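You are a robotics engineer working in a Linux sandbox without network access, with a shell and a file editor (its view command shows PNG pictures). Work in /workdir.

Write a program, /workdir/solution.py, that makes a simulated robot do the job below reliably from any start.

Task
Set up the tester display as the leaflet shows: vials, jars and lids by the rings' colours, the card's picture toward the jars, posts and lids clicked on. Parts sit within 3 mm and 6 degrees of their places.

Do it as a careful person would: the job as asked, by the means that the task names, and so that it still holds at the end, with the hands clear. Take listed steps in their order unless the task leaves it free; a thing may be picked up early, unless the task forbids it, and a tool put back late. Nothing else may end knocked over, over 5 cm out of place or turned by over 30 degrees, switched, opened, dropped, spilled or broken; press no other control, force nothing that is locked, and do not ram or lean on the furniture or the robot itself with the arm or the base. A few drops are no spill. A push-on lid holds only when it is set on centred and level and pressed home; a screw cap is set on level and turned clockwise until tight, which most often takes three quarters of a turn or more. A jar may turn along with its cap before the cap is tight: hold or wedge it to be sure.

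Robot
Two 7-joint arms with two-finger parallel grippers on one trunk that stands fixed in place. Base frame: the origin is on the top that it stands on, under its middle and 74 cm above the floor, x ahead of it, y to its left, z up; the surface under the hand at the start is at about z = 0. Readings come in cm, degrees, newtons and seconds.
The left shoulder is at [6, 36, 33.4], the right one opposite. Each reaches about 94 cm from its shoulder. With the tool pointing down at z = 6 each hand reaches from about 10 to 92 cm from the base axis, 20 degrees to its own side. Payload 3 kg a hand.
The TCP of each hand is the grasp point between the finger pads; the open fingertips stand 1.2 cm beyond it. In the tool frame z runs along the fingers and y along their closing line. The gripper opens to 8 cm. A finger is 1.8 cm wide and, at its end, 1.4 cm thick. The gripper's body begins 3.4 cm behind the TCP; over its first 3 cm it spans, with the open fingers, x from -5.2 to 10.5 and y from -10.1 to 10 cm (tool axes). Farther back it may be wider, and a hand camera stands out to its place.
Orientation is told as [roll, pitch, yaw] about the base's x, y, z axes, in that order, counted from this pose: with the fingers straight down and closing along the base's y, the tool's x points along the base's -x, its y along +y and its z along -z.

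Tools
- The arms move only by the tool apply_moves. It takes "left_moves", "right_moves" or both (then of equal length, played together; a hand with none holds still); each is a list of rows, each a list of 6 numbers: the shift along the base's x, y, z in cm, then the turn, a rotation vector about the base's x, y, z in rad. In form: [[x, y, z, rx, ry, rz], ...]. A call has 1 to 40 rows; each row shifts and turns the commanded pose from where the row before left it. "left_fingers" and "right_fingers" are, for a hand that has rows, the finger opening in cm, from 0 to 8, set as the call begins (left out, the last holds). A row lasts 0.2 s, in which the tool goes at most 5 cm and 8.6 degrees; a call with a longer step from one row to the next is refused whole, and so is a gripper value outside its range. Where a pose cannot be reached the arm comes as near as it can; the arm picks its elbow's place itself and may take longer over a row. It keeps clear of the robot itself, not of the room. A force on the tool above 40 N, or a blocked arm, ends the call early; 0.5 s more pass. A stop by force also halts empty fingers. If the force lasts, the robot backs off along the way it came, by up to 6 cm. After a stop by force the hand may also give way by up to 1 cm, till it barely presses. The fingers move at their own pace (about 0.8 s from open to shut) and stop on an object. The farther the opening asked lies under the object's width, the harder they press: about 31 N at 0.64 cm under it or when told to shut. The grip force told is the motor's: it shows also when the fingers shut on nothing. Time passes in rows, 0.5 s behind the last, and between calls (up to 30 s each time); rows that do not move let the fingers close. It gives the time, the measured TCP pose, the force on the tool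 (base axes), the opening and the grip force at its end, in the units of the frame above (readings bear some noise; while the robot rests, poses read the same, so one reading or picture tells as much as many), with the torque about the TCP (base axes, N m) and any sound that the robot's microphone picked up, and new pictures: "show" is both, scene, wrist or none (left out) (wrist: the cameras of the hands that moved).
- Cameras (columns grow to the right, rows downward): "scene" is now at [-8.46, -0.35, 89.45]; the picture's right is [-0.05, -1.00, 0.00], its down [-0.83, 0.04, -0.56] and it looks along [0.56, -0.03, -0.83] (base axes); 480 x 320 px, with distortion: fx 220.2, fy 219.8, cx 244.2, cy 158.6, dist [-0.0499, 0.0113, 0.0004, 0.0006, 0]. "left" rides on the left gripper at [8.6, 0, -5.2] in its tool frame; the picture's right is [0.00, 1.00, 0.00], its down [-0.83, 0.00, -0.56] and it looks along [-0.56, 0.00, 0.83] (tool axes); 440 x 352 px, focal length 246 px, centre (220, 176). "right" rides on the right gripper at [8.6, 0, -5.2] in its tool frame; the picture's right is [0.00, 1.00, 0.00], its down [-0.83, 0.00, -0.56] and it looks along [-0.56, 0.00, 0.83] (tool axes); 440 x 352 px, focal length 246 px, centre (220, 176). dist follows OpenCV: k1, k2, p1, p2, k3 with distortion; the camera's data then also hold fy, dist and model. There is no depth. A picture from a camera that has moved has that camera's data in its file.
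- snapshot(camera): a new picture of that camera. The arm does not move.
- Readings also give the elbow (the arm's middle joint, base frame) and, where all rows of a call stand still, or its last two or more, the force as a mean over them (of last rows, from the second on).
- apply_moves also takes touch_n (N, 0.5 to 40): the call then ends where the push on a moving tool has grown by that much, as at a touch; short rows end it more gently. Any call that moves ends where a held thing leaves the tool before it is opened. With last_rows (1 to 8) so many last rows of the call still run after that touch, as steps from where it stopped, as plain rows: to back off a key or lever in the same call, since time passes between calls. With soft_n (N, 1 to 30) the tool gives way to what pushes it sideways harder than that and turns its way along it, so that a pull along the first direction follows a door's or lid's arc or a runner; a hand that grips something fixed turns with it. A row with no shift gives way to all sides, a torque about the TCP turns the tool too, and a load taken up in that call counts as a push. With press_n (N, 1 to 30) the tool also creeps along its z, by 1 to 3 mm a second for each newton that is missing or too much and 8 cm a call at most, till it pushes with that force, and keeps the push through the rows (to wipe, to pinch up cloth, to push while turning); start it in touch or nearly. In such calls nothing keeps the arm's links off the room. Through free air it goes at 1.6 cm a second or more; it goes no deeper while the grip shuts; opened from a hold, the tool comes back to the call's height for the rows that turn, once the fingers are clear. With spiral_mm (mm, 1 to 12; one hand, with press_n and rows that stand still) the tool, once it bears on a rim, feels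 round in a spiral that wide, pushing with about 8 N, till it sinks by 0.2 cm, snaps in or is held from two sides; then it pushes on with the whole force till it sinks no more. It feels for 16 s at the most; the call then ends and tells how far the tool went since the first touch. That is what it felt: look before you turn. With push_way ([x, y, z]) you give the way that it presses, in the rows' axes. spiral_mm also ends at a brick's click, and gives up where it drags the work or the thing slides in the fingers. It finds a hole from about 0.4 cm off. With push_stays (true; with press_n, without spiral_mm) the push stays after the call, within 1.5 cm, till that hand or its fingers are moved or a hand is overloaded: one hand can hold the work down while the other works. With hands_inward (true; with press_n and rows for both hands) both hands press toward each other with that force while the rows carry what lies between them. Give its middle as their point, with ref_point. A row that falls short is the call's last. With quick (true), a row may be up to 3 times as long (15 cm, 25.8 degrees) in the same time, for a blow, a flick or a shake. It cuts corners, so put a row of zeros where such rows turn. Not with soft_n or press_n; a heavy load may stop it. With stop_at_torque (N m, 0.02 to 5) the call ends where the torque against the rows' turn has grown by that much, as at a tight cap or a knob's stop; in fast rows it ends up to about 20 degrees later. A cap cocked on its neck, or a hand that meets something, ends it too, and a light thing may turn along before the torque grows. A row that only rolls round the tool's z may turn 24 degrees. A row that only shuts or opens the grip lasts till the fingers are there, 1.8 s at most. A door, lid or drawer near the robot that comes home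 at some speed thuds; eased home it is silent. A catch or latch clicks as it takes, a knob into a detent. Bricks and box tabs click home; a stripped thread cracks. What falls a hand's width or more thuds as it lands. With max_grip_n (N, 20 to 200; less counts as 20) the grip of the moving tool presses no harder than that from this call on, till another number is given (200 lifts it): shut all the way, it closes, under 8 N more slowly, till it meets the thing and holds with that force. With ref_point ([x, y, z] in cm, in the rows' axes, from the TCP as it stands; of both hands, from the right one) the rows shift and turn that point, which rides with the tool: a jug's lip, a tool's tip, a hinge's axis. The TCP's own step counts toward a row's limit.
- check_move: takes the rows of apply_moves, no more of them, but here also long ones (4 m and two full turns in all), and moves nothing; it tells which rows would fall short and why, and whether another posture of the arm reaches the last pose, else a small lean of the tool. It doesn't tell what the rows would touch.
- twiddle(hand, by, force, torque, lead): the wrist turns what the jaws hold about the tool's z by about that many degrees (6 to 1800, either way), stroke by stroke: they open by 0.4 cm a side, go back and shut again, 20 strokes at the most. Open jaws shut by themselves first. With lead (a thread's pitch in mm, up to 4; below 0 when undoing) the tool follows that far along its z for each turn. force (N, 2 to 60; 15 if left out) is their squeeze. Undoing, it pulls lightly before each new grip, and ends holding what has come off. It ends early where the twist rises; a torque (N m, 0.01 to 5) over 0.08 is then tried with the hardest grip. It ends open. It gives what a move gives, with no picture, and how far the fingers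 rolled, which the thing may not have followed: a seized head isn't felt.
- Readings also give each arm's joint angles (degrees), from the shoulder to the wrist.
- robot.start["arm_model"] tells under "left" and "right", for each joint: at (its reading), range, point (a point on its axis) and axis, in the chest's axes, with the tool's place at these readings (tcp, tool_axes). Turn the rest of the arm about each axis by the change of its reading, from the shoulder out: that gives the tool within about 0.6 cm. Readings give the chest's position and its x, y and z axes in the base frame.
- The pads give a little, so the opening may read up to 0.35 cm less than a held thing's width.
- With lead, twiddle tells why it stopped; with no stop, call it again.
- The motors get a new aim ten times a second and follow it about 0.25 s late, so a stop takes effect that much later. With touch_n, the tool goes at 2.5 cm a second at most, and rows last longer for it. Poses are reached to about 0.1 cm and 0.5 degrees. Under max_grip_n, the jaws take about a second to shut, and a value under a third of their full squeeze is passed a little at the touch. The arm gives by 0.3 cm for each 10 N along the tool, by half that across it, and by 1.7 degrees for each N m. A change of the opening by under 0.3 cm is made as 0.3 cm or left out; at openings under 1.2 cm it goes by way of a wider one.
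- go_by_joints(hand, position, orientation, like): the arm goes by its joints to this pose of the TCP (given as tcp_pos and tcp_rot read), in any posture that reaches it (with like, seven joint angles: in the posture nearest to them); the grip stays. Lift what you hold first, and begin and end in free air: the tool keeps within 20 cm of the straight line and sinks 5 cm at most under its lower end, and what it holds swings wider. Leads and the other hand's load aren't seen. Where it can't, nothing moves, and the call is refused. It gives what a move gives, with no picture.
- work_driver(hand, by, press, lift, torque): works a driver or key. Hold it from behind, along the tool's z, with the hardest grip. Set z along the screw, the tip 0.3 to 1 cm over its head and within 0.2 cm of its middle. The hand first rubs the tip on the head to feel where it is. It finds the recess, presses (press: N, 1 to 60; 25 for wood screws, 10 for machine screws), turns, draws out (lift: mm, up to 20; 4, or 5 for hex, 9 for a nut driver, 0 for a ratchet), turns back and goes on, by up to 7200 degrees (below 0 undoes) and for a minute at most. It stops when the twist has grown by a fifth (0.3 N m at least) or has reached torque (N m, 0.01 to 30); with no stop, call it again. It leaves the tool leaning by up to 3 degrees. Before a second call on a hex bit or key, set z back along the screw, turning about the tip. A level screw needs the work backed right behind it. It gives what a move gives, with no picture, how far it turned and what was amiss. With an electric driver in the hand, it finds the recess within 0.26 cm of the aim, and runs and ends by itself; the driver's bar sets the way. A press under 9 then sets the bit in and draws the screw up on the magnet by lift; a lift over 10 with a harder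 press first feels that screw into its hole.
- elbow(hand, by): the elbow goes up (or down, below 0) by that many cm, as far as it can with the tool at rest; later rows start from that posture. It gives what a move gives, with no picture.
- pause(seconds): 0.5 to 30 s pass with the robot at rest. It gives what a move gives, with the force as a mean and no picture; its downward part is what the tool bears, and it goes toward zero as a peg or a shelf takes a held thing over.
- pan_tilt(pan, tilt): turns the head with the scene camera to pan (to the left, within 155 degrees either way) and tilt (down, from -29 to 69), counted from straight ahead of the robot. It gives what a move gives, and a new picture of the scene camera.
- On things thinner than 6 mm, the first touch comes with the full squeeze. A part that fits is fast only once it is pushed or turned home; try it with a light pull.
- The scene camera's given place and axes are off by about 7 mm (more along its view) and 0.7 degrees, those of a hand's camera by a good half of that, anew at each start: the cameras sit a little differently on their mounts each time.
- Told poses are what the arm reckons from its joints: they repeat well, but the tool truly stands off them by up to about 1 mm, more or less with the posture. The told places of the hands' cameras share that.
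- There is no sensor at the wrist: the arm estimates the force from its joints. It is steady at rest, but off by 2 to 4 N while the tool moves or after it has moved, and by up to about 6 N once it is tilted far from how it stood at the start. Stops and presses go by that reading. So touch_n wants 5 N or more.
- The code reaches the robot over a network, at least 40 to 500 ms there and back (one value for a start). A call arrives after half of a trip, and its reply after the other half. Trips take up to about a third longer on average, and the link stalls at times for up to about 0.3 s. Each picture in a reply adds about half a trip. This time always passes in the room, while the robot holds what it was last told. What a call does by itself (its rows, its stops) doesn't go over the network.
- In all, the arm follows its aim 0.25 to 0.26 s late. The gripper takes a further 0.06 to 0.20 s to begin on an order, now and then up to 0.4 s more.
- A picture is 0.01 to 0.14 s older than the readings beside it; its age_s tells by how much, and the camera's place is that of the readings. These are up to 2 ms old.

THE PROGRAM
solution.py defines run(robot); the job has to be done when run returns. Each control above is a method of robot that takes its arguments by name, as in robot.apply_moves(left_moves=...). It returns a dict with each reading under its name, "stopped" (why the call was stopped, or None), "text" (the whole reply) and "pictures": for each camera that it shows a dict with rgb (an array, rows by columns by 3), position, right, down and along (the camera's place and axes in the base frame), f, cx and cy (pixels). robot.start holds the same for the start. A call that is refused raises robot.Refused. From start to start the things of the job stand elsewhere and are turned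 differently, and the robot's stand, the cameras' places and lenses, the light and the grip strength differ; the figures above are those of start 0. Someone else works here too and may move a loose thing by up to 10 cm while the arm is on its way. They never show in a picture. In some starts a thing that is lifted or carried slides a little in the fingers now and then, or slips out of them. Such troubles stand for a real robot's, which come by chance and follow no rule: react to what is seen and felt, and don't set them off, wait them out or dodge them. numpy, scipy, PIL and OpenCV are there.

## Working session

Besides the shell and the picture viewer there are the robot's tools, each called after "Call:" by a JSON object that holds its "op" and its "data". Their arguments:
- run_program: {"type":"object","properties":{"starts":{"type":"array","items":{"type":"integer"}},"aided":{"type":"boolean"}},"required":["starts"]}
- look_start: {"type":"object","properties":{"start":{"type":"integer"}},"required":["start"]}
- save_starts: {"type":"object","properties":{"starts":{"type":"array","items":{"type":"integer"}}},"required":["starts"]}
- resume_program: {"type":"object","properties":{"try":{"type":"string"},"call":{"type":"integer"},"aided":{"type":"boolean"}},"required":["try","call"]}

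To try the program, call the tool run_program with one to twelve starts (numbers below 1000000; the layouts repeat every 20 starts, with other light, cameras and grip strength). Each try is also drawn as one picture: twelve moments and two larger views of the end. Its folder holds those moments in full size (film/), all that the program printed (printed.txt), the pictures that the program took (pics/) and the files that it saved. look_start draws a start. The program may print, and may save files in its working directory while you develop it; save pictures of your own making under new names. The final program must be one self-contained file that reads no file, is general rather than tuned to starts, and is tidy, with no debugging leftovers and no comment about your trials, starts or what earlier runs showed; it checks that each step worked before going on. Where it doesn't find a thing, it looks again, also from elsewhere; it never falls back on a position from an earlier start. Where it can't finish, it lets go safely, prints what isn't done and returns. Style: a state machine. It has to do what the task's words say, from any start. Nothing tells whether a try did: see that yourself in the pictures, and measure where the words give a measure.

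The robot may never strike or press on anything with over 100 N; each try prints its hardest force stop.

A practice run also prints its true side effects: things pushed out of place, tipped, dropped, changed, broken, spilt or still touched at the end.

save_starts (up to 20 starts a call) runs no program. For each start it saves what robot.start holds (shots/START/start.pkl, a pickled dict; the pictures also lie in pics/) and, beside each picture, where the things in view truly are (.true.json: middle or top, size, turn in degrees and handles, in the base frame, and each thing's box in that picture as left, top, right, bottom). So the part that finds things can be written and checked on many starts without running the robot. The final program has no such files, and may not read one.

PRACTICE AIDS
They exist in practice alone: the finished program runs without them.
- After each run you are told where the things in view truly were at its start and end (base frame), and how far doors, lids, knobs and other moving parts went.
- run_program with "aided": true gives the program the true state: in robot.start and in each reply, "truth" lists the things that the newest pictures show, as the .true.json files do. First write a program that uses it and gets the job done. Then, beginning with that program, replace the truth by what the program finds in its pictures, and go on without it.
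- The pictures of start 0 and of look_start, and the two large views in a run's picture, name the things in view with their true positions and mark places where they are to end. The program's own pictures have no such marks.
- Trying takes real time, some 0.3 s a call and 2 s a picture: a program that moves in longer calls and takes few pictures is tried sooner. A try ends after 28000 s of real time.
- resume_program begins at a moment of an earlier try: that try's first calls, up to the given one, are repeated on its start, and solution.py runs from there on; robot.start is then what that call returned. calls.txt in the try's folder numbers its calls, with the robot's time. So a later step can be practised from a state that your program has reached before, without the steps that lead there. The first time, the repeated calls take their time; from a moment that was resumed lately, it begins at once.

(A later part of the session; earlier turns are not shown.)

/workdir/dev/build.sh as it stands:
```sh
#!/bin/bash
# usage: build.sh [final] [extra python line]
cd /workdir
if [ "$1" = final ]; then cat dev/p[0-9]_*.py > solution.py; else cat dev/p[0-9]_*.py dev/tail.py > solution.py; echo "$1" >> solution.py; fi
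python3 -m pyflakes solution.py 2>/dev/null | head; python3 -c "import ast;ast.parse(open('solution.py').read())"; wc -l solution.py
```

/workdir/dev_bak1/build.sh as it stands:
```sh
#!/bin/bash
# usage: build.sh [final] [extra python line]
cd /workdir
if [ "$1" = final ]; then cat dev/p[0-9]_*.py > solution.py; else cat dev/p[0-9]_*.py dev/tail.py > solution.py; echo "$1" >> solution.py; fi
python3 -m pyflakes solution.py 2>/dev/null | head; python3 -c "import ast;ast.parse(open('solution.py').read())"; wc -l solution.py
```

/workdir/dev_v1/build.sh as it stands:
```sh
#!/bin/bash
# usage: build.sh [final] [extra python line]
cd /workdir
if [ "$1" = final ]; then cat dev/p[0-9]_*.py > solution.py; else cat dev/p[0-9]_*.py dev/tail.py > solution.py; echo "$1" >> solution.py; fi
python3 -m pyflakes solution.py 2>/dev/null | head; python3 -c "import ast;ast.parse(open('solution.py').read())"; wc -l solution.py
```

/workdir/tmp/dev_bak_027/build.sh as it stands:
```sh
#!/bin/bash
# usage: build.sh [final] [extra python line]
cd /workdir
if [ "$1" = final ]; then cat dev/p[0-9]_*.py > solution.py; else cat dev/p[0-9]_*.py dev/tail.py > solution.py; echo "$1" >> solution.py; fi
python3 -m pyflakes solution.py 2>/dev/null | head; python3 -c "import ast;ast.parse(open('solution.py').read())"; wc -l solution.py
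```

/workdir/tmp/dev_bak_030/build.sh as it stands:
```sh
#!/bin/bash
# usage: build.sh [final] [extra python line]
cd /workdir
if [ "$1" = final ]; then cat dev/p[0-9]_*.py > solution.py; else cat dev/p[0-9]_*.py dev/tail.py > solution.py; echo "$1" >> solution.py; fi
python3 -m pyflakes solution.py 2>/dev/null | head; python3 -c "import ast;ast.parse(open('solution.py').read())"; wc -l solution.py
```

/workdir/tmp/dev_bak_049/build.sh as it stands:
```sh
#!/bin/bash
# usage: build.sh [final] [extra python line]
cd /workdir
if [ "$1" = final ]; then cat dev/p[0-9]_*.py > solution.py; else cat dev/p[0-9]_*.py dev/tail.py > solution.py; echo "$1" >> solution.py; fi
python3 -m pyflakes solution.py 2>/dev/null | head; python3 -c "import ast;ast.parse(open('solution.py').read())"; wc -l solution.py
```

```bash
cd /workdir; sed -n '1271,1700p' runs/061_start139/log.txt | grep -v "None 0" | grep -v "END " | cut -c1-210 | awk '!(/ plan /) || !seen[substr($0,1,5)]++' | head -130
```

```text
[194   592s r1143] == approach post 
[194   592s r1143]   plan post (61.02,2.36,1.27) y-126.1 t89.9 ('left', (1.5, 1.8, 0, 0, 70, 0.35, 2.5, 0.0), -29, -59, np.float64(6.66)) 0.3s
[195   604s r1151]     apply r 2  [57.2, -5.77, 33.98] [0.2, 17.9, 150.0] F [0.9, 1.5, -0.5] g 7.95 0.0 J [27, 4, 8, 115, -20, 55, -104] ez 64.29  
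[196   607s r1153]     go_by r 0  [42.02, -61.25, 41.94] [0.0, -0.3, -35.1] F [1.8, 0.7, 0.7] g 7.95 0.0 J [-32, -22, -2, 128, -1, 73, 1] ez 65.79  
[197   611s r1156]     go_by l 0  [62.36, 1.73, 33.97] [0.9, 19.7, -29.2] F [0.6, 0.3, -0.3] g 8.01 0.0 J [30, 37, 1, 62, -1, 101, 2] ez 53.8  
[198   614s r1158]     apply l 6 {'left_fingers': 8.0} [62.35, 1.6, 12.62] [0.9, 19.8, -29.2] F [0.7, 1.1, -0.7] g 8.01 0.0 J [30, 46, 2, 79, -1, 76, 3] ez 49.7  
[199   614s r1159]     pic 41 left
[199   614s r1159]   match 41 post q0.88 v1.00 (61.09,2.34,0.94) y155.0 t88.2 d [ 0.07 -0.02 -0.33]
[199   614s r1159]   plan post (61.03,2.40,1.15) y-161.9 t89.2 ('left', (1.5, 1.8, 0, 0, 70, 0.35, 2.5, 0.0), -29, -59, np.float64(6.57)) 0.1s
[200   617s r1161]     apply l 6 {'left_fingers': 2.4} [62.33, 1.62, 4.85] [1.0, 19.4, -29.1] F [0.4, -0.3, 0.0] g 2.41 0.2 J [30, 52, 2, 78, -2, 69, 3] ez 46.09  
[201   617s r1161]     pic 42 left
[201   617s r1162]   match 42 post q0.60 v0.66 (61.19,2.28,0.93) y169.8 t87.8 d [ 0.16 -0.12 -0.22]
[201   617s r1170]   find 42 post q0.00 v0.00 
[201   617s r1170] == grasp post 
[202   629s r1177]     apply l 7 {'touch_n': 9} [62.4, 1.63, 1.58] [0.7, 18.7, -29.2] F [0.5, 0.8, -1.4] g 2.41 0.0 J [30, 56, 2, 78, -2, 65, 3] ez 44.41  
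[203   630s r1179]     apply l 1 {'left_fingers': 0.0} [62.39, 1.64, 1.57] [0.7, 18.7, -29.2] F [0.6, 0.7, -1.3] g 1.79 36.0 J [30, 56, 2, 78, -2, 65, 3] ez 44.41  
[204   632s r1182]     apply l 4  [62.39, 1.67, 4.53] [0.7, 18.7, -29.2] F [-0.8, 0.4, -1.8] g 1.79 35.9 J [30, 52, 2, 79, -2, 67, 3] ez 46.11  
[204   632s r1182] == carry post 
[205   633s r1184]     apply l 2  [62.42, 1.66, 7.74] [0.7, 18.7, -29.2] F [1.2, -0.9, -3.3] g 1.79 36.1 J [30, 49, 2, 80, -2, 70, 3] ez 47.8  
[206   635s r1187]     apply l 4  [66.06, 7.94, 7.74] [1.1, 20.0, -58.7] F [0.9, -0.1, -0.9] g 1.79 36.9 J [26, 48, 2, 82, -14, 67, -24] ez 48.31  
[207   636s r1191]     apply l 3 {'touch_n': 15} [66.12, 7.91, 6.35] [1.2, 20.0, -58.8] F [0.3, -0.9, -1.8] g 1.79 35.8 J [26, 50, 2, 81, -14, 66, -24] ez 47.51  
[208   642s r1204]     apply l 23 {'touch_n': 7.0} [66.08, 7.84, 1.63] [1.1, 19.8, -59.0] F [1.2, -0.8, -0.7] g 1.79 35.5 J [28, 55, 0, 80, -13, 63, -24] ez 44.79 STOP stopped in row 23 (left hand): the force o
[209   643s r1206]     apply l 1 {'left_fingers': 4.4} [66.08, 7.86, 1.62] [1.1, 19.8, -59.0] F [1.2, -0.6, -0.7] g 4.4 0.1 J [27, 55, 0, 80, -13, 63, -24] ez 44.79  
[210   645s r1208]     apply l 4  [66.04, 7.92, 9.54] [1.1, 19.8, -59.0] F [0.1, -0.1, -0.7] g 4.4 0.0 J [27, 46, 1, 83, -13, 68, -25] ez 49.3  
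[210   645s r1208] == choose_part post 
[210   645s r1208] == size_up post 
[211   648s r1210]     apply l 7  [66.07, 7.87, 33.95] [1.0, 20.0, -59.0] F [1.9, -0.2, -0.9] g 4.4 0.0 J [27, 34, 2, 67, -12, 96, -30] ez 55.1  
[212   651s r1213]     go_by l 0  [73.55, 9.49, 33.98] [-0.1, -8.0, -149.3] F [-0.3, -0.9, 0.8] g 4.4 0.0 J [18, 40, 3, 59, 4, 87, -129] ez 52.6  
[213   653s r1214]     apply l 4 {'left_fingers': 8.0} [73.6, 9.4, 18.79] [-0.1, -8.0, -149.3] F [-0.2, 0.1, -1.3] g 8.01 0.0 J [19, 44, 2, 74, 5, 68, -131] ez 50.5  
[214   653s r1214]     pic 43 left
[214   653s r1215]   find 43 post q0.95 v1.00 (65.25,9.28,1.28) y-149.8 t90.0
[214   653s r1215] == approach post 
[214   653s r1215] == find_stopover post 
[215   656s r1217]     apply l 4  [73.54, 9.49, 33.92] [-0.2, -8.0, -149.2] F [0.4, -0.2, 0.1] g 8.01 0.0 J [18, 39, 3, 59, 4, 87, -129] ez 52.61  
[216   661s r1220]     go_by l 0  [42.03, 61.24, 41.96] [-0.1, 0.2, 35.0] F [-1.0, -0.5, -1.2] g 8.01 0.0 J [-34, -21, -1, 128, 0, 74, 0] ez 65.81  
[217   664s r1223]     go_by r 0  [60.86, -1.48, 34.0] [0.0, 18.3, 150.0] F [0.5, -1.2, -1.3] g 7.95 0.0 J [34, 13, 2, 103, -20, 58, -104] ez 62.3  
[218   666s r1224]     apply r 2 {'right_fingers': 8.0} [60.9, -1.53, 29.76] [-0.1, 18.3, 149.8] F [1.2, 2.9, 0.2] g 7.95 0.1 J [34, 15, 2, 106, -22, 53, -102] ez 61.7  
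[219   666s r1225]     pic 44 right
[219   666s r1225]   match 44 post q0.70 v1.00 (65.24,9.37,1.23) y-55.1 t92.7 d [-0.02  0.09 -0.05]
[219   666s r1229]   find 44 post q0.70 v1.00 (65.24,9.36,1.23) y-50.5 t92.5
[219   666s r1229]   plan post (65.27,9.29,1.37) y-89.4 t90.8 ('left', (6.0, 1.8, 0.0, 0.0, 0.0, 0.0, 0.0, 0.0), 180, 155, np.float64(0.73)) 0.0s
[219   666s r1233]   detour post 22 spots False 3.7s
[219   666s r1233] !! TROUBLE find_stopover post no grip is free and in reach
[219   666s r1233] == recover post 
[220   675s r1238]     apply r 1 {'right_fingers': 8.0} [60.89, -1.54, 29.77] [-0.1, 18.2, 149.9] F [1.1, 2.8, -0.1] g 7.95 0.0 J [34, 15, 2, 106, -22, 53, -102] ez 61.7  
[221   677s r1240]     apply r 3  [60.89, -1.56, 34.02] [-0.1, 18.2, 149.8] F [-0.1, 0.9, -1.2] g 7.95 0.1 J [34, 13, 3, 103, -20, 58, -104] ez 62.29  
[221   677s r1240] == choose_part post 
[221   677s r1240] == size_up post 
[222   680s r1243]     go_by r 0  [42.05, -61.28, 41.96] [0.2, 0.2, -35.0] F [0.1, 1.4, -0.4] g 7.95 0.0 J [-33, -21, -2, 128, 0, 74, 0] ez 65.82  
[223   684s r1245]     go_by l 0  [61.11, 2.12, 33.93] [-0.1, -8.0, 30.7] F [0.8, -0.7, -1.1] g 8.01 0.0 J [33, 15, 1, 99, -8, 63, 68] ez 61.79  
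[224   685s r1246]     apply l 4 {'left_fingers': 8.0} [61.06, 2.13, 18.81] [-0.2, -8.0, 30.8] F [1.9, 0.3, -2.2] g 8.01 0.0 J [33, 25, 0, 108, -10, 44, 71] ez 58.69  
[225   685s r1247]     pic 45 left
[225   685s r1247]   find 45 post q0.94 v1.00 (65.35,9.29,1.26) y-164.7 t89.8
[225   685s r1247] == approach post 
[225   685s r1248] == find_stopover post 
[226   689s r1249]     apply l 4  [61.07, 2.17, 33.95] [-0.2, -8.0, 30.7] F [1.5, -0.8, -3.2] g 8.01 0.1 J [32, 15, 1, 99, -8, 63, 68] ez 61.8  
[227   692s r1251]     go_by l 0  [42.06, 61.28, 41.96] [0.1, -0.1, 35.0] F [1.7, -0.3, -2.5] g 8.01 0.2 J [-34, -22, -1, 128, 0, 73, 0] ez 65.79  
[228   697s r1255]     go_by r 0  [61.03, -0.41, 34.04] [0.1, 18.0, -150.1] F [0.9, -0.6, -1.3] g 7.95 0.1 J [31, 10, 2, 110, -2, 42, -176] ez 63.19  
[229   698s r1256]     apply r 2 {'right_fingers': 8.0} [61.03, -0.41, 29.72] [0.0, 18.0, -150.2] F [-0.3, 0.9, 1.0] g 7.95 0.0 J [31, 12, 2, 114, -2, 36, -175] ez 62.52  
[230   698s r1257]     pic 46 right
[230   698s r1257]   match 46 post q0.94 v1.00 (65.28,9.22,1.31) y-120.6 t90.1 d [-0.07 -0.07  0.05]
[230   698s r1257]   plan post (65.30,9.25,1.31) y-147.8 t90.0 ('left', (6.0, 2.6, 0.0, 90, 0.0, 0.0, 0.4, 0.0), -90, -115, np.float64(1.15)) 0.0s
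[230   698s r1258]   detour post 23 spots (66.07,7.52,0.00) y120.0 t0.0 0.8s
[230   698s r1258] == approach post 
[231   701s r1260]     apply r 2  [61.0, -0.43, 34.0] [0.0, 18.0, -150.2] F [0.1, 0.2, -0.6] g 7.95 0.1 J [31, 10, 3, 111, -2, 42, -175] ez 63.2  
[232   704s r1262]     go_by r 0  [68.36, 4.08, 33.92] [-0.6, -19.9, 121.0] F [2.0, -0.3, 0.9] g 7.95 0.0 J [26, 38, 2, 64, 19, 80, -97] ez 53.2  
[233   707s r1264]     apply r 6 {'right_fingers': 8.0} [68.36, 4.04, 12.66] [-0.7, -19.9, 121.2] F [0.2, 0.0, 2.3] g 7.95 0.1 J [27, 49, 3, 76, 21, 57, -104] ez 47.99  
[234   707s r1265]     pic 47 right
[234   707s r1265]   match 47 post q0.59 v1.00 (65.37,9.12,1.38) y-22.4 t90.4 d [ 0.07 -0.13  0.08]
[234   707s r1271]   find 47 post q0.00 v0.00 
[234   707s r1271]   plan post (65.32,9.22,1.30) y-73.9 t90.3 ('right', (6.0, 1.8, 0, 0, -70, 0.35, 1.1, 0.0), 121, -60, np.float64(3.25)) 0.0s
[235   717s r1277]     apply r 6 {'right_fingers': 3.1} [68.38, 4.06, 4.84] [-0.2, -20.3, 121.1] F [2.1, 0.6, 0.6] g 3.14 0.1 J [26, 57, 4, 73, 21, 52, -106] ez 43.61  
[236   717s r1278]     pic 48 right
[236   717s r1278]   match 48 post q0.47 v1.00 (65.41,9.10,1.41) y-125.6 t90.3 d [ 0.09 -0.12  0.11]
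[236   717s r1287]   find 48 post q0.00 v0.00 
[236   717s r1287] == grasp post 
[237   728s r1294]     apply r 7 {'touch_n': 9} [68.39, 4.1, 1.67] [-0.2, -20.3, 121.1] F [0.9, 0.0, 0.3] g 3.14 0.1 J [26, 61, 5, 71, 21, 51, -107] ez 41.5  
[238   730s r1296]     apply r 1 {'right_fingers': 0.0} [68.39, 4.09, 1.7] [-0.2, -20.2, 121.1] F [1.0, 0.3, 0.6] g 1.79 36.3 J [26, 61, 5, 71, 21, 51, -107] ez 41.5  
[239   732s r1299]     apply r 4  [68.42, 4.06, 4.77] [-0.2, -20.2, 121.1] F [1.5, 0.3, -0.4] g 1.79 36.0 J [26, 57, 5, 73, 21, 52, -106] ez 43.49  
[239   732s r1299] == carry post 
[240   734s r1302]     apply r 3  [68.45, 4.13, 11.3] [-0.2, -20.2, 121.1] F [0.6, 0.7, -0.9] g 1.79 36.1 J [26, 51, 3, 75, 21, 57, -105] ez 47.12  
[241   738s r1309]     apply r 34  [67.39, 5.28, 11.34] [0.0, 18.1, 44.6] F [1.4, 0.0, -2.0] g 1.79 36.0 J [39, 77, -18, 25, 14, 97, -13] ez 33.01  
[241   738s r1309]       TEXT 9.4, 76.8, -18.1, 24.9, 13.9, 97.1, -12.8] | right_elbow: [32.8, -17.31, 33.01] | right hand out of reach, approached as far as the arm can: row 15 (row 15: the arm is stretched; s
[242   739s r1311]     apply r 20  [67.41, 5.28, 11.36] [0.0, 18.0, 43.7] F [1.6, 0.0, -1.4] g 1.79 36.2 J [39, 76, -18, 25, 14, 97, -12] ez 33.12  
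[242   739s r1311]       TEXT 39.4, 76.5, -18.0, 25.4, 14.1, 96.9, -12.0] | right_elbow: [32.81, -17.31, 33.12] | right hand out of reach, approached as far as the arm can: row 1 (row 1: the arm is stretched; s
[242   739s r1311] !! TROUBLE carry post the right hand does not reach its goal
[242   739s r1311] == recover post h6.01 off [26.62 19.02]
[243   740s r1313]     apply r 1  [67.39, 5.28, 11.33] [0.0, 18.0, 43.7] F [1.5, 0.1, -1.5] g 1.79 35.7 J [39, 76, -18, 25, 14, 97, -12] ez 33.12  
[243   740s r1313] == draw_back post 
[244   743s r1318]     apply r 8  [65.69, 4.28, 18.96] [0.0, 18.0, 43.7] F [0.9, 1.4, -2.2] g 1.79 36.3 J [42, 57, -15, 50, 9, 92, -13] ez 44.11  
[245   743s r1319]     pic 49 right
[245   743s r1322]   match 49 plinth q0.98 v0.64 (53.33,-7.31,0.01) y154.4 t0.1 d [-0.04 -0.06  0.01]
[245   743s r1322] == put_back post 
[246   750s r1333]     apply r 15  [68.28, 4.08, 10.93] [-0.5, -20.1, 121.2] F [-0.9, 0.6, 0.0] g 1.79 35.8 J [22, 51, 10, 76, 15, 55, -102] ez 47.11  
[247   753s r1338]     apply r 10 {'touch_n': 15} [68.27, 4.12, 6.16] [-0.5, -20.0, 121.1] F [1.2, 2.2, 0.7] g 1.79 35.7 J [22, 56, 10, 75, 15, 52, -103] ez 44.5  
[248   758s r1348]     apply r 23 {'touch_n': 7.0} [68.33, 4.15, 1.72] [-0.5, -20.0, 121.1] F [0.7, 1.4, 1.0] g 1.79 36.2 J [22, 61, 10, 72, 14, 49, -104] ez 41.6 STOP stopped in row 22 (right hand): the force 
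[249   760s r1350]     apply r 1 {'right_fingers': 4.4} [68.33, 4.14, 1.71] [-0.5, -20.0, 121.1] F [0.8, 1.4, 0.0] g 4.4 0.1 J [22, 61, 10, 72, 14, 49, -104] ez 41.6  
[250   762s r1351]     apply r 4  [68.21, 4.07, 9.61] [-0.5, -20.0, 121.1] F [1.2, 0.8, 0.7] g 4.4 0.0 J [21, 52, 11, 76, 14, 54, -102] ez 46.52  
[250   762s r1351] == choose_part post 
[250   762s r1351] == size_up post 
[251   764s r1353]     apply r 7  [68.3, 4.01, 33.96] [-0.5, -20.0, 121.0] F [1.2, 0.4, -0.7] g 4.4 0.0 J [19, 38, 13, 64, 12, 79, -94] ez 53.09  
[252   768s r1355]     go_by r 0  [42.05, -61.26, 41.99] [0.1, 0.1, -35.1] F [1.9, 2.7, 0.6] g 4.4 0.0 J [-33, -21, -2, 128, 0, 74, 0] ez 65.8  
[253   772s r1359]     go_by l 0  [73.56, 9.51, 34.06] [-0.1, -8.0, -148.9] F [0.0, -1.0, -1.7] g 8.01 0.1 J [18, 40, 2, 59, 5, 87, -129] ez 52.59  
[254   774s r1360]     apply l 4 {'left_fingers': 8.0} [73.62, 9.52, 18.9] [-0.1, -8.0, -148.9] F [-0.4, 0.2, -2.2] g 8.01 0.1 J [18, 44, 3, 74, 4, 68, -131] ez 50.49  
[255   774s r1361]     pic 50 left
[255   774s r1362]   find 50 post q0.91 v1.00 (65.19,9.33,1.32) y-133.2 t90.6
[255   774s r1362] == approach post 
[255   774s r1362] == find_stopover post 
[256   778s r1364]     apply l 4  [73.63, 9.53, 34.09] [-0.1, -8.0, -148.9] F [1.3, -0.4, -0.5] g 8.01 0.1 J [17, 40, 4, 58, 3, 87, -129] ez 52.5  
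[257   781s r1366]     go_by l 0  [60.02, 0.08, 34.06] [0.1, 18.2, -90.0] F [0.7, -1.6, -0.9] g 8.01 0.0 J [38, 25, -1, 82, -14, 85, -50] ez 58.51  
[258   782s r1367]     apply l 2 {'left_fingers': 8.0} [60.02, 0.07, 29.82] [0.1, 18.1, -90.1] F [1.1, -2.3, -0.7] g 8.01 0.1 J [38, 26, 0, 86, -14, 79, -48] ez 58.13  
[259   782s r1367]     pic 51 left
[259   782s r1368]   match 51 post q0.76 v1.00 (65.17,9.31,1.17) y46.8 t89.6 d [-0.02 -0.01 -0.15]
[259   782s r1372]   find 51 post q0.75 v1.00 (65.08,9.29,1.33) y-152.8 t90.3
[259   782s r1372]   plan post (65.17,9.32,1.30) y-135.3 t90.1 ('left', (6.0, 2.6, 0.0, 90, 0.0, 0.0, 0.4, 0.0), -90, -116, np.float64(1.13)) 0.0s
[259   782s r1374]   detour post 23 spots (35.98,-2.50,0.00) y60.0 t0.0 1.9s
[259   782s r1374] == approach post 
[260   790s r1379]     apply l 2  [59.99, 0.09, 34.04] [0.1, 18.1, -90.1] F [0.4, -1.5, -2.5] g 8.01 0.1 J [38, 25, 0, 82, -14, 85, -50] ez 58.62  
[261   794s r1382]     go_by l 0  [42.03, 61.26, 42.04] [-0.1, 0.2, 35.2] F [0.5, 0.7, -0.7] g 8.01 0.0 J [-34, -21, -1, 128, 0, 74, 0] ez 65.81  
[262   798s r1385]     go_by r 0  [68.25, 4.13, 34.07] [-0.6, -20.3, 121.1] F [1.5, 0.3, 1.2] g 4.4 0.1 J [27, 38, 1, 64, 20, 80, -97] ez 53.29  
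[263   800s r1386]     apply r 6 {'right_fingers': 8.0} [68.36, 4.15, 12.66] [-0.7, -20.3, 121.1] F [1.0, 0.8, 0.8] g 8.01 0.1 J [28, 49, 2, 76, 23, 58, -105] ez 47.99  
[264   800s r1387]     pic 52 right
[264   800s r1388]   match 52 post q0.60 v1.00 (65.24,9.18,1.38) y-12.8 t90.3 d [ 0.07 -0.14  0.08]
[264   800s r1393]   find 52 post q0.60 v1.00 (65.24,9.18,1.38) y-13.0 t90.3
[264   800s r1394]   plan post (65.19,9.28,1.29) y-90.7 t90.2 ('right', (6.0, 1.8, 0, 0, -70, 0.35, 1.1, 0.0), 121, 60, np.float64(3.16)) 0.0s
[265   809s r1399]     apply r 6 {'right_fingers': 3.1} [68.29, 4.08, 4.76] [-0.3, -20.3, 121.1] F [1.1, 0.3, 1.0] g 3.11 0.1 J [27, 57, 3, 74, 23, 52, -107] ez 43.7  
[266   809s r1400]     pic 53 right
[266   809s r1400]   match 53 post q0.38 v1.00 (65.40,8.80,1.50) y123.7 t89.6 d [ 0.21 -0.49  0.21]
[266   809s r1407]   find 53 post q0.00 v0.00 
[266   809s r1407] !! TROUBLE approach post it is not where it was
```

```bash
cd /workdir/dev; ./build.sh "_RESUME='/workdir/runs/061_start139/state_0156.pkl'; _STOP = lambda job, name: name == 'choose_part' and all(p.placed for p in job.world.parts if p.kind == 'post')"; grep -n "^\[156" ../runs/061_start139/log.txt | grep -v "None 0" | cut -c1-150 | tail -8
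```

```text
2399 solution.py
855:[156   459s r 956]     pic 33 right
856:[156   459s r 970]   find 33 post q0.00 v0.00 
857:[156   459s r 970] == choose_part post 
859:[156   459s r 970] == size_up post 
```

Call:
{"op": "resume_program", "data": {"try": "061_start139", "call": 156}}

```text
start 139: the program ran to its end; ended at 607 s after 52 calls; force stops 0; side effects: none; picture: runs/062_start139/film.png
truly, at the start (base frame, cm): display plinth middle [53.3, -7.2, 1.3], turned 154.0 degrees; display riser middle [47.1, -33.7, 2.6], turned 104.0 degrees; header card middle [36.2, -37.5, 4.8], turned 90.0 degrees; pink serum vial middle [61.1, -34.6, 3.8], turned -166.0 degrees; pink cream jar middle [68.8, 17.3, 1.6], turned 66.0 degrees; teal serum vial middle [66.8, -50.2, 1.1], turned -95.0 degrees; teal cream jar middle [61.1, 22.9, 2.2], turned -18.0 degrees; orange serum vial middle [62.4, -30.1, 3.8], turned -5.0 degrees; orange cream jar middle [52.0, 15.5, 2.2], turned 90.0 degrees; purple serum vial middle [60.1, -42.0, 3.8], turned 133.0 degrees; purple cream jar middle [52.0, 22.7, 2.2], turned 90.0 degrees; card post middle [41.0, 30.5, 4.6], turned 90.0 degrees; card post middle [52.0, 30.5, 4.6], turned 90.0 degrees; pink jar lid middle [38.0, 22.7, 1.3], turned 90.0 degrees; teal jar lid middle [38.0, 15.5, 1.3], turned 90.0 degrees; orange jar lid middle [45.0, 22.7, 1.3], turned 90.0 degrees
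truly, at the end (base frame, cm): display plinth middle [53.4, -7.2, 1.3], turned 155.0 degrees; display riser middle [47.1, -33.7, 2.6], turned 104.0 degrees; header card middle [36.2, -37.5, 4.8], turned 90.0 degrees; pink serum vial middle [61.1, -34.6, 3.8], turned -166.0 degrees; pink cream jar middle [68.8, 17.3, 1.6], turned 66.0 degrees; teal serum vial middle [44.0, -19.8, 1.1], turned -120.0 degrees; teal cream jar middle [61.1, 22.9, 2.2], turned -19.0 degrees; orange serum vial middle [62.4, -30.1, 3.8], turned -5.0 degrees; orange cream jar middle [52.0, 15.5, 2.2], turned 90.0 degrees; purple serum vial middle [60.1, -42.0, 3.8], turned 133.0 degrees; purple cream jar middle [52.0, 22.7, 2.2], turned 90.0 degrees; card post middle [44.0, -10.6, 5.4], turned 155.0 degrees; card post middle [56.6, -16.6, 5.4], turned -25.0 degrees; pink jar lid middle [38.0, 22.7, 1.3], turned 90.0 degrees; teal jar lid middle [38.0, 15.5, 1.3], turned 90.0 degrees; orange jar lid middle [45.0, 22.7, 1.3], turned 90.0 degrees
post: set
stopped early
calls 207 pics 9 sim 606s real 581s
```

```bash
cd /workdir; grep -E "==|go_by|TROUBLE" runs/062_start139/log.txt | cut -c1-170 | sed -n 1,60p; echo; for d in runs/0{25..55}_*; do [ -f $d/printed.txt ] && grep -H -E "slipped|left the tool" $d/printed.txt | sed 's/: the .* hand was stopped.*/ LEFT/; s/runs.//; s/.printed.txt//' ; done | grep -v "^04[4-7]\|^05[0-3]" | awk -F'[()]' '{print $2}' | awk '{print $NF}' | sort | uniq -c
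```

```text
[156     0s r 384] == choose_part post 
[156     0s r 384] == size_up post 
[158   463s r 386]     go_by r 0  [42.07, -61.22, 42.02] [-0.2, 0.0, -35.0] F [-1.1, 0.9, -0.1] g 7.98 0.1 J [-34, -22, -1, 128, -1, 73, 0] ez 65.8  
[159   467s r 389]     go_by l 0  [67.85, 7.13, 33.97] [-0.2, -8.0, -118.8] F [-0.4, -1.2, -0.7] g 8.01 0.0 J [21, 25, 2, 83, 7, 73, -98] ez 58.7  
[161   468s r 392] == approach post 
[161   468s r 392] == find_stopover post 
[163   476s r 397]     go_by l 0  [42.04, 61.31, 42.02] [-0.2, 0.1, 35.0] F [0.5, -0.9, -1.2] g 8.01 0.2 J [-34, -22, -1, 128, 0, 73, 0] ez 65.81  
[164   479s r 399]     go_by r 0  [55.67, -5.95, 34.0] [0.1, 18.1, 59.8] F [0.2, 0.4, -0.8] g 7.98 0.1 J [33, 16, 1, 94, -8, 86, -24] ez 61.61  
[166   480s r 406] == approach post 
[168   491s r 413]     go_by r 0  [66.22, -0.44, 33.95] [-0.1, -20.1, 150.3] F [-0.6, 0.2, -0.5] g 7.98 0.2 J [23, 38, 4, 62, 14, 92, -125] ez 53.4  
[172   508s r 452] == grasp post 
[175   530s r 472] == carry post 
[177   537s r 485]     go_by r 0  [65.29, 3.48, 37.94] [45.2, -3.2, 45.8] F [0.8, -0.4, 0.2] g 1.79 35.6 J [19, 42, 6, 56, 39, 98, -24] ez 51.29  
[183   555s r 514] == choose_part post 
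[183   555s r 514] == approach post 
[185   562s r 519]     go_by r 0  [67.26, 5.88, 33.96] [0.0, -0.3, 120.0] F [-0.1, 0.8, -1.0] g 4.4 0.0 J [32, 39, 3, 61, -2, 80, -85] ez 52.91  
[189   567s r 531] == grasp post 
[192   581s r 542] == carry post 
[194   585s r 548] == align post 
[197   589s r 555] == insert post 
[200   595s r 562] == press post h0.15 off [ 0. -0.]
[204   603s r 577] == release post h0.01 off [0.02 0.03]
[206   606s r 580] == verify post h-0.09 off [0.   0.03]
[207   606s r 581] == choose_part post 

      2 card
     18 jar
      4 lid
     10 post
      2 riser
      4 vial
```

```bash
cd /workdir; grep -H "(card)" runs/*/printed.txt | cut -c1-200 | head -40; echo; grep -H "Not done" runs/0{25..55}_*/printed.txt | cut -c1-120
```

```text
runs/012_start0/printed.txt:verify (card): it does not sit in its place
runs/012_start0/printed.txt:size_up (card): it is not where it was
runs/012_start0/printed.txt:size_up (card): it is not where it was
runs/012_start0/printed.txt:size_up (card): it is not where it was
runs/013_start1/printed.txt:size_up (card): it is not where it was
runs/013_start1/printed.txt:approach (card): it has been moved
runs/013_start1/printed.txt:approach (card): it has been moved
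runs/013_start1/printed.txt:approach (card): it has been moved
runs/013_start1/printed.txt:approach (card): it has been moved
runs/013_start1/printed.txt:size_up (card): it is not where it was
runs/016_start29/printed.txt:size_up (card): it is not where it was
runs/020_start38/printed.txt:verify (card): it does not sit in its place
runs/020_start38/printed.txt:size_up (card): it is not where it was
runs/020_start38/printed.txt:size_up (card): it is not where it was
runs/030_start69/printed.txt:verify (card): it does not sit in its place
runs/030_start69/printed.txt:align (card): the display is not seen where it stood
runs/030_start69/printed.txt:align (card): the display is not seen where it stood
runs/030_start69/printed.txt:put_back (card): there is nothing under it to stand on
runs/030_start69/printed.txt:put_back (card): there is nothing under it to stand on
runs/030_start69/printed.txt:put_back (card): there is nothing under it to stand on
runs/030_start69/printed.txt:put_back (card): there is nothing under it to stand on
runs/032_start74/printed.txt:carry (card): the left hand was stopped: stopped in row 4 (left hand): the held thing left the tool; the commanded pose is now the measured one
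runs/032_start74/printed.txt:size_up (card): it is not where it was
runs/032_start74/printed.txt:size_up (card): it is not where it was
runs/032_start74/printed.txt:size_up (card): it is not where it was
runs/032_start74/printed.txt:size_up (card): it is not where it was
runs/032_start74/printed.txt:size_up (card): it is not where it was
runs/048_start100/printed.txt:carry (card): the left hand was stopped: stopped in row 7 (left hand): the held thing left the tool; the commanded pose is now the measured one
runs/048_start100/printed.txt:size_up (card): it is not where it was
runs/048_start100/printed.txt:size_up (card): it is not where it was
runs/048_start100/printed.txt:size_up (card): it is not where it was
runs/048_start100/printed.txt:size_up (card): it is not where it was
runs/048_start100/printed.txt:size_up (card): it is not where it was
runs/048_start100/printed.txt:size_up (card): it is not where it was
runs/048_start100/printed.txt:size_up (card): it is not where it was
runs/048_start100/printed.txt:size_up (card): it is not where it was
runs/048_start100/printed.txt:size_up (card): it is not where it was

runs/025_start26/printed.txt:Not done: purple jar, pink lid, teal lid, orange lid, purple lid
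runs/025_start27/printed.txt:Not done: post, riser, card, pink vial, teal vial, orange vial, purple vial, pink jar, teal
runs/025_start28/printed.txt:Not done: pink lid, orange lid
runs/025_start30/printed.txt:Not done: pink jar, pink lid, teal lid, orange lid, purple lid
runs/026_start27/printed.txt:Not done: post, riser, card, pink vial, teal vial, orange vial, purple vial, pink jar, teal
runs/027_start42/printed.txt:Not done: post, riser, card, pink vial, teal vial, orange vial, purple vial, pink jar, teal
runs/027_start43/printed.txt:Not done: pink vial, pink jar, teal jar, orange jar, purple jar, pink lid, teal lid, orange
runs/027_start47/printed.txt:Not done: post, riser, card, pink vial, teal vial, orange vial, purple vial, pink jar, teal
runs/029_start52/printed.txt:Not done: riser, card, pink vial, teal vial, orange vial, purple vial, pink jar, teal jar, 
runs/030_start67/printed.txt:Not done: purple lid
runs/030_start69/printed.txt:Not done: card, pink vial, teal vial, orange vial, purple vial, pink jar, teal jar, orange 
runs/032_start74/printed.txt:Not done: card, pink vial, teal vial, orange vial, purple vial, pink jar, teal jar, orange 
runs/034_start41/printed.txt:Not done: purple lid
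runs/034_start47/printed.txt:Not done: orange vial, pink jar, teal jar, orange jar, purple jar, pink lid, teal lid, oran
runs/034_start56/printed.txt:Not done: teal vial, pink jar, teal jar, orange jar, purple jar, pink lid, teal lid, orange
runs/034_start58/printed.txt:Not done: teal jar, pink lid, teal lid, orange lid, purple lid
runs/038_start53/printed.txt:Not done: teal jar, pink lid, teal lid, orange lid, purple lid
runs/039_start53/printed.txt:Not done: teal jar, pink lid, teal lid, orange lid, purple lid
runs/042_start91/printed.txt:Not done: post, riser, card, pink vial, teal vial, orange vial, purple vial, pink jar, teal
runs/044_start2/printed.txt:Not done: post, riser, card, pink vial, teal vial, orange vial, purple vial, pink jar, teal 
runs/044_start24/printed.txt:Not done: post, riser, card, pink vial, teal vial, orange vial, purple vial, pink jar, teal
runs/044_start5/printed.txt:Not done: post, post, riser, card, pink vial, teal vial, orange vial, purple vial, pink jar,
runs/045_start11/printed.txt:Not done: post, riser, card, pink vial, teal vial, orange vial, purple vial, pink jar, teal
runs/045_start2/printed.txt:Not done: post, riser, card, pink vial, teal vial, orange vial, purple vial, pink jar, teal 
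runs/048_start100/printed.txt:Not done: card, pink vial, teal vial, orange vial, purple vial, pink jar, teal jar, orange
runs/048_start104/printed.txt:Not done: purple jar, pink lid, teal lid, orange lid, purple lid
runs/053_start100/printed.txt:Not done: orange vial
runs/055_start143/printed.txt:Not done: post, riser, card, pink vial, teal vial, orange vial, purple vial, pink jar, tea
```

```bash
cd /workdir; for r in 048_start100 050_start100 051_start100 052_start100 053_start100 032_start74; do echo "== $r"; cut -c1-170 runs/$r/printed.txt | uniq -c | head -24; done; cat dev/p2_parts.py
```

```text
== 048_start100
      2 post: set
      1 verify (riser): it does not sit in its place
      1 riser: set
      1 carry (card): the left hand was stopped: stopped in row 7 (left hand): the held thing left the tool; the commanded pose is now the measured one
      9 size_up (card): it is not where it was
      1 Not done: card, pink vial, teal vial, orange vial, purple vial, pink jar, teal jar, orange jar, purple jar, pink lid, teal lid, orange lid, purple lid
== 050_start100
      2 post: set
      1 riser: set
      1 card: set
      1 teal vial: set
      1 purple vial: set
      1 pink vial: set
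      1 orange vial: set
      1 purple jar: set
      1 orange jar: set
      1 pink jar: set
      1 teal jar: set
      1 purple lid: set
      1 pink lid: set
      1 teal lid: set
      1 orange lid: set
      1 card: set
      1 The display is set up.
      1 calls 475 pics 111 sim 881s real 1090s
== 051_start100
      1 t: 217.5
      1 left_tcp_pos: [42.05, 61.21, 41.99]
      1 left_tcp_rot: [0.3, 0.1, 34.9]
      1 left_wrist_force: [0.1, 0.4, -0.8]
      1 left_wrist_torque: [-0.14, 0.05, -0.23]
      1 left_finger_gap: 4.4
      1 left_finger_force: 0.1
      1 left_joint angles: [-33.6, -21.6, -1.1, 128.2, -0.7, 73.4, 0.5]
      1 left_elbow: [2.6, 33.91, 65.81]
      1 right_tcp_pos: [48.13, -27.65, 3.42]
      1 right_tcp_rot: [0.4, 0.1, 134.2]
      1 right_wrist_force: [0.7, 1.2, -0.1]
      1 right_wrist_torque: [-0.05, 0.21, 0.25]
      1 right_finger_gap: 5.7
      1 right_finger_force: 0.0
      1 right_joint angles: [11.5, 20.2, -0.3, 148.5, -0.8, 11.5, -122.2]
      1 right_elbow: [24.29, -32.32, 60.22]
      1 right joints allow a turn about the tool's z of: [290.0, -130.0]
      1 chest position: [-0.0, 0.01, 33.42]
      1 chest axes: [[1.0, 0.0, 0.0], [0.0, 1.0, 0.0], [0.0, 0.0, 1.0]]
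      1 head pan, tilt: [1.3, 55.3]
== 052_start100
      1 t: 219.2
      1 left_tcp_pos: [42.05, 61.21, 41.99]
      1 left_tcp_rot: [0.3, 0.1, 34.9]
      1 left_wrist_force: [0.3, 0.5, -0.8]
      1 left_mean force: [0.17, 0.47, -0.72]
      1 left_wrist_torque: [-0.15, 0.05, -0.22]
      1 left_finger_gap: 4.4
      1 left_finger_force: 0.1
      1 left_joint angles: [-33.6, -21.6, -1.1, 128.2, -0.7, 73.4, 0.5]
      1 left_elbow: [2.58, 33.9, 65.81]
      1 right_tcp_pos: [48.12, -27.74, 3.42]
      1 right_tcp_rot: [0.0, -0.2, 134.0]
      1 right_wrist_force: [-0.3, -0.1, 1.8]
      1 right_mean force: [0.14, 0.59, 0.59]
      1 right_wrist_torque: [0.35, 0.37, 0.25]
      1 right_finger_gap: 4.39
      1 right_finger_force: 36.0
      1 right_joint angles: [10.5, 20.2, 0.5, 148.7, -0.1, 11.3, -122.9]
      1 right_elbow: [24.3, -32.49, 60.21]
      1 right joints allow a turn about the tool's z of: [290.0, -130.0]
      1 chest position: [-0.0, 0.01, 33.42]
      1 chest axes: [[1.0, 0.0, 0.0], [0.0, 1.0, 0.0], [0.0, 0.0, 1.0]]
      1 head pan, tilt: [1.3, 55.3]
== 053_start100
      1 card: set
      1 verify (orange vial): it does not sit in its place
      1 approach (orange vial): it is not where it was
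      7 find_stopover (orange vial): no grip is free and in reach
      1 Not done: orange vial
      1 calls 570 pics 19 sim 1271s real 1715s
== 032_start74
      2 post: set
      1 riser: set
      1 carry (card): the left hand was stopped: stopped in row 4 (left hand): the held thing left the tool; the commanded pose is now the measured one
      5 size_up (card): it is not where it was
      1 Not done: card, pink vial, teal vial, orange vial, purple vial, pink jar, teal jar, orange jar, purple jar, pink lid, teal lid, orange lid, purple lid
      1 calls 272 pics 61 sim 605s real 719s


# ------------------------------------------------------------------------ the kit and the hand

COLOURS = ("pink", "teal", "orange", "purple")
BOARD_TOP = 0.6                     # the parts stand on the table or on boards this thick
PLINTH_TOP, RISER_TOP, SLOT_FLOOR, JAR_SHOULDER = 1.4, 2.8, 6.2, 2.4
COLUMNS = (-8.7, -2.9, 2.9, 8.7)    # rings and collars, along the plinth
RING_ROW, RISER_ROW, POST_ROW, POST_SPAN = -5.5, 1.4, 7.1, 7.0


def both_ways(half):
    return -half, half


def plinth_shape(ring_colours):
    solids = [Box("white", both_ways(12.2), both_ways(8.8), (0.4, PLINTH_TOP - 0.02))]
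    for x, colour in zip(COLUMNS, ring_colours):
        solids += [Tube(colour, 2.25, z, bore, (x, RING_ROW)) for z, bore in (((PLINTH_TOP, 2.03), 1.99), ((2.03, 2.17), 2.16))]
    for side in (-1, 1):
        solids.append(Tube("steel", 0.37, (PLINTH_TOP, 2.55), at=(side * 5.8, RISER_ROW)))
        for offset in (-0.6, 0.6):
            solids.append(Tube("steel", 0.22, (PLINTH_TOP, 2.33), at=(side * POST_SPAN + offset, POST_ROW)))
    return Shape(solids)


def post_shape(slot="shade", top="grey"):
    """A bar with a slot across its upper end, wider at the mouth."""
    solids = [Box("grey", both_ways(1.3), both_ways(0.9), (0, SLOT_FLOOR - 0.01)),
              Box(slot, both_ways(1.295), both_ways(0.245), (SLOT_FLOOR - 0.02, SLOT_FLOOR))]
    for side in (-1, 1):
        for paint, half, inner, outer, z in (("grey", 1.3, 0.25, 0.9, (SLOT_FLOOR - 0.02, 7.74)),
                                             ("grey", 1.3, 0.41, 0.9, (7.73, 7.995)),
                                             (slot, 1.295, 0.245, 0.41, (SLOT_FLOOR, 7.75)),
                                             (top, 1.295, 0.413, 0.897, (7.99, 8.0))):
            solids.append(Box(paint, both_ways(half), sorted((side * inner, side * outer)), z))
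    return Shape(solids, 180)


SHADED_POST = post_shape("black", "black")      # as it looks under the hand that holds it
POST_ON_WHITE = Shape([Box("black", both_ways(1.3), both_ways(0.9), (0, 8.0))], 180)        # and against the plinth


def riser_shape():
    collars = [Tube("white", 1.47, (RISER_TOP, 4.0), bore=1.24, at=(x, 0)) for x in COLUMNS]
    return Shape([Box("wood", both_ways(10.8), both_ways(2.2), (0, RISER_TOP)), *collars], 180)


def card_shape():
    """The picture is on the side of -y; the back is plain."""
    return Shape([Box("white", both_ways(10.0), (-0.19, 0.2), (0, 8.4)),
                  Box("print", both_ways(9.99), (-0.2, -0.18), (2.4, 8.39)),
                  Box("pale", both_ways(9.99), (-0.2, -0.18), (0.005, 2.4))])


RIMS = {    # thin white lines on top of a part, as (x, y, weight); a negative weight marks where a line must have ended
    "riser": np.array([(x + 1.35 * np.cos(angle), 1.35 * np.sin(angle), 1) for x in COLUMNS for angle in np.arange(0, 6.2, 0.2)]),
    "card": np.array([(x, 0, 1 if abs(x) < 10 else -1) for x in spread(13.0, 0.2)])}


def holder_shape():
    return Shape([Box("wood", both_ways(5.0), both_ways(1.0), (0, 1.0))])


def vial_shape(colour):
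    return Shape([Tube(colour, 1.1, (0, 1.7)), Tube("white", 1.12, (1.7, 3.58)), Tube(colour, 1.1, (3.58, 4.0)),
                  Tube(colour, 0.95, (4.0, 4.25)), Tube(colour, 0.75, (4.25, 6.28))], 0)


def jar_shape(colour):
    return Shape([Tube(colour, 1.9, (0, JAR_SHOULDER)), Tube(colour, 1.52, (JAR_SHOULDER, 3.08)),
                  Tube("white", 1.38, (3.08, 3.11))], 0)


def lid_shape(colour):
    return Shape([Tube(colour, 1.9, (0, 1.15), bore=1.6), Tube(colour, 1.83, (0.95, 1.29)), Tube("white", 0.91, (1.29, 1.31)),
                  Tube(f"dark {colour}", 1.61, (0.01, 0.95), bore=1.59)], 0)


def leaflet_shape():
    """The leaflet on its stand, facing -y."""
    sheet = Slanted(Box("white", both_ways(20.8), (0, 30.0), (-0.2, 0)), pose_of(axes=turn("x", 60)))
    return Shape([sheet, Box("white", both_ways(20.8), (0, 19.0), (0, 0.2))])


@cache
def fingers_shape(opening):
    solids = []
    for side in (-1, 1):
        for paint, half, inner, outer, z in (("black", 0.9, 0.0, 1.4, (-0.8, 1.2)), ("steel", 0.95, 0.3, 2.0, (-1.7, -0.8)),
                                             ("steel", 1.05, 0.9, 2.7, (-3.7, -1.7))):
            y = sorted((side * (opening / 2 + inner), side * (opening / 2 + outer)))
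            solids.append(Box(paint, both_ways(half), y, z))
    return Shape(solids)


HAND_BODY = Shape([
    Box("white", both_ways(2.1), both_ways(10.3), (-7.0, -3.6)),
    Box("white", both_ways(3.1), both_ways(10.3), (-10.5, -7.0)),
    Box("grey", (-5.25, -2.0), both_ways(1.7), (-8.0, -4.2)),
    Box("grey", (7.5, 11.2), both_ways(1.6), (-8.0, -4.2)),
    Box("grey", (2.0, 7.5), both_ways(0.7), (-10.0, -6.4)),
    Tube("white", 9.0, (-15.0, -10.5)),
    Tube("white", 5.5, (-30.0, -15.0))])
SHOULDER = Shape([Tube("white", 9.5, (0, 10.0)), Tube("white", 12.0, (10.0, 43.0))])      # with room to turn
NECK = Shape([Tube("black", 6.5, (0, 28.0)), Tube("black", 5.0, (28.0, 70.0), at=(-5.0, 0))])
CAMERA_IN_TOOL = pose_of((8.6, 0, -5.2), np.array([[0, 1, 0], [-0.828, 0, -0.5608], [-0.5608, 0, 0.828]]).T)
```

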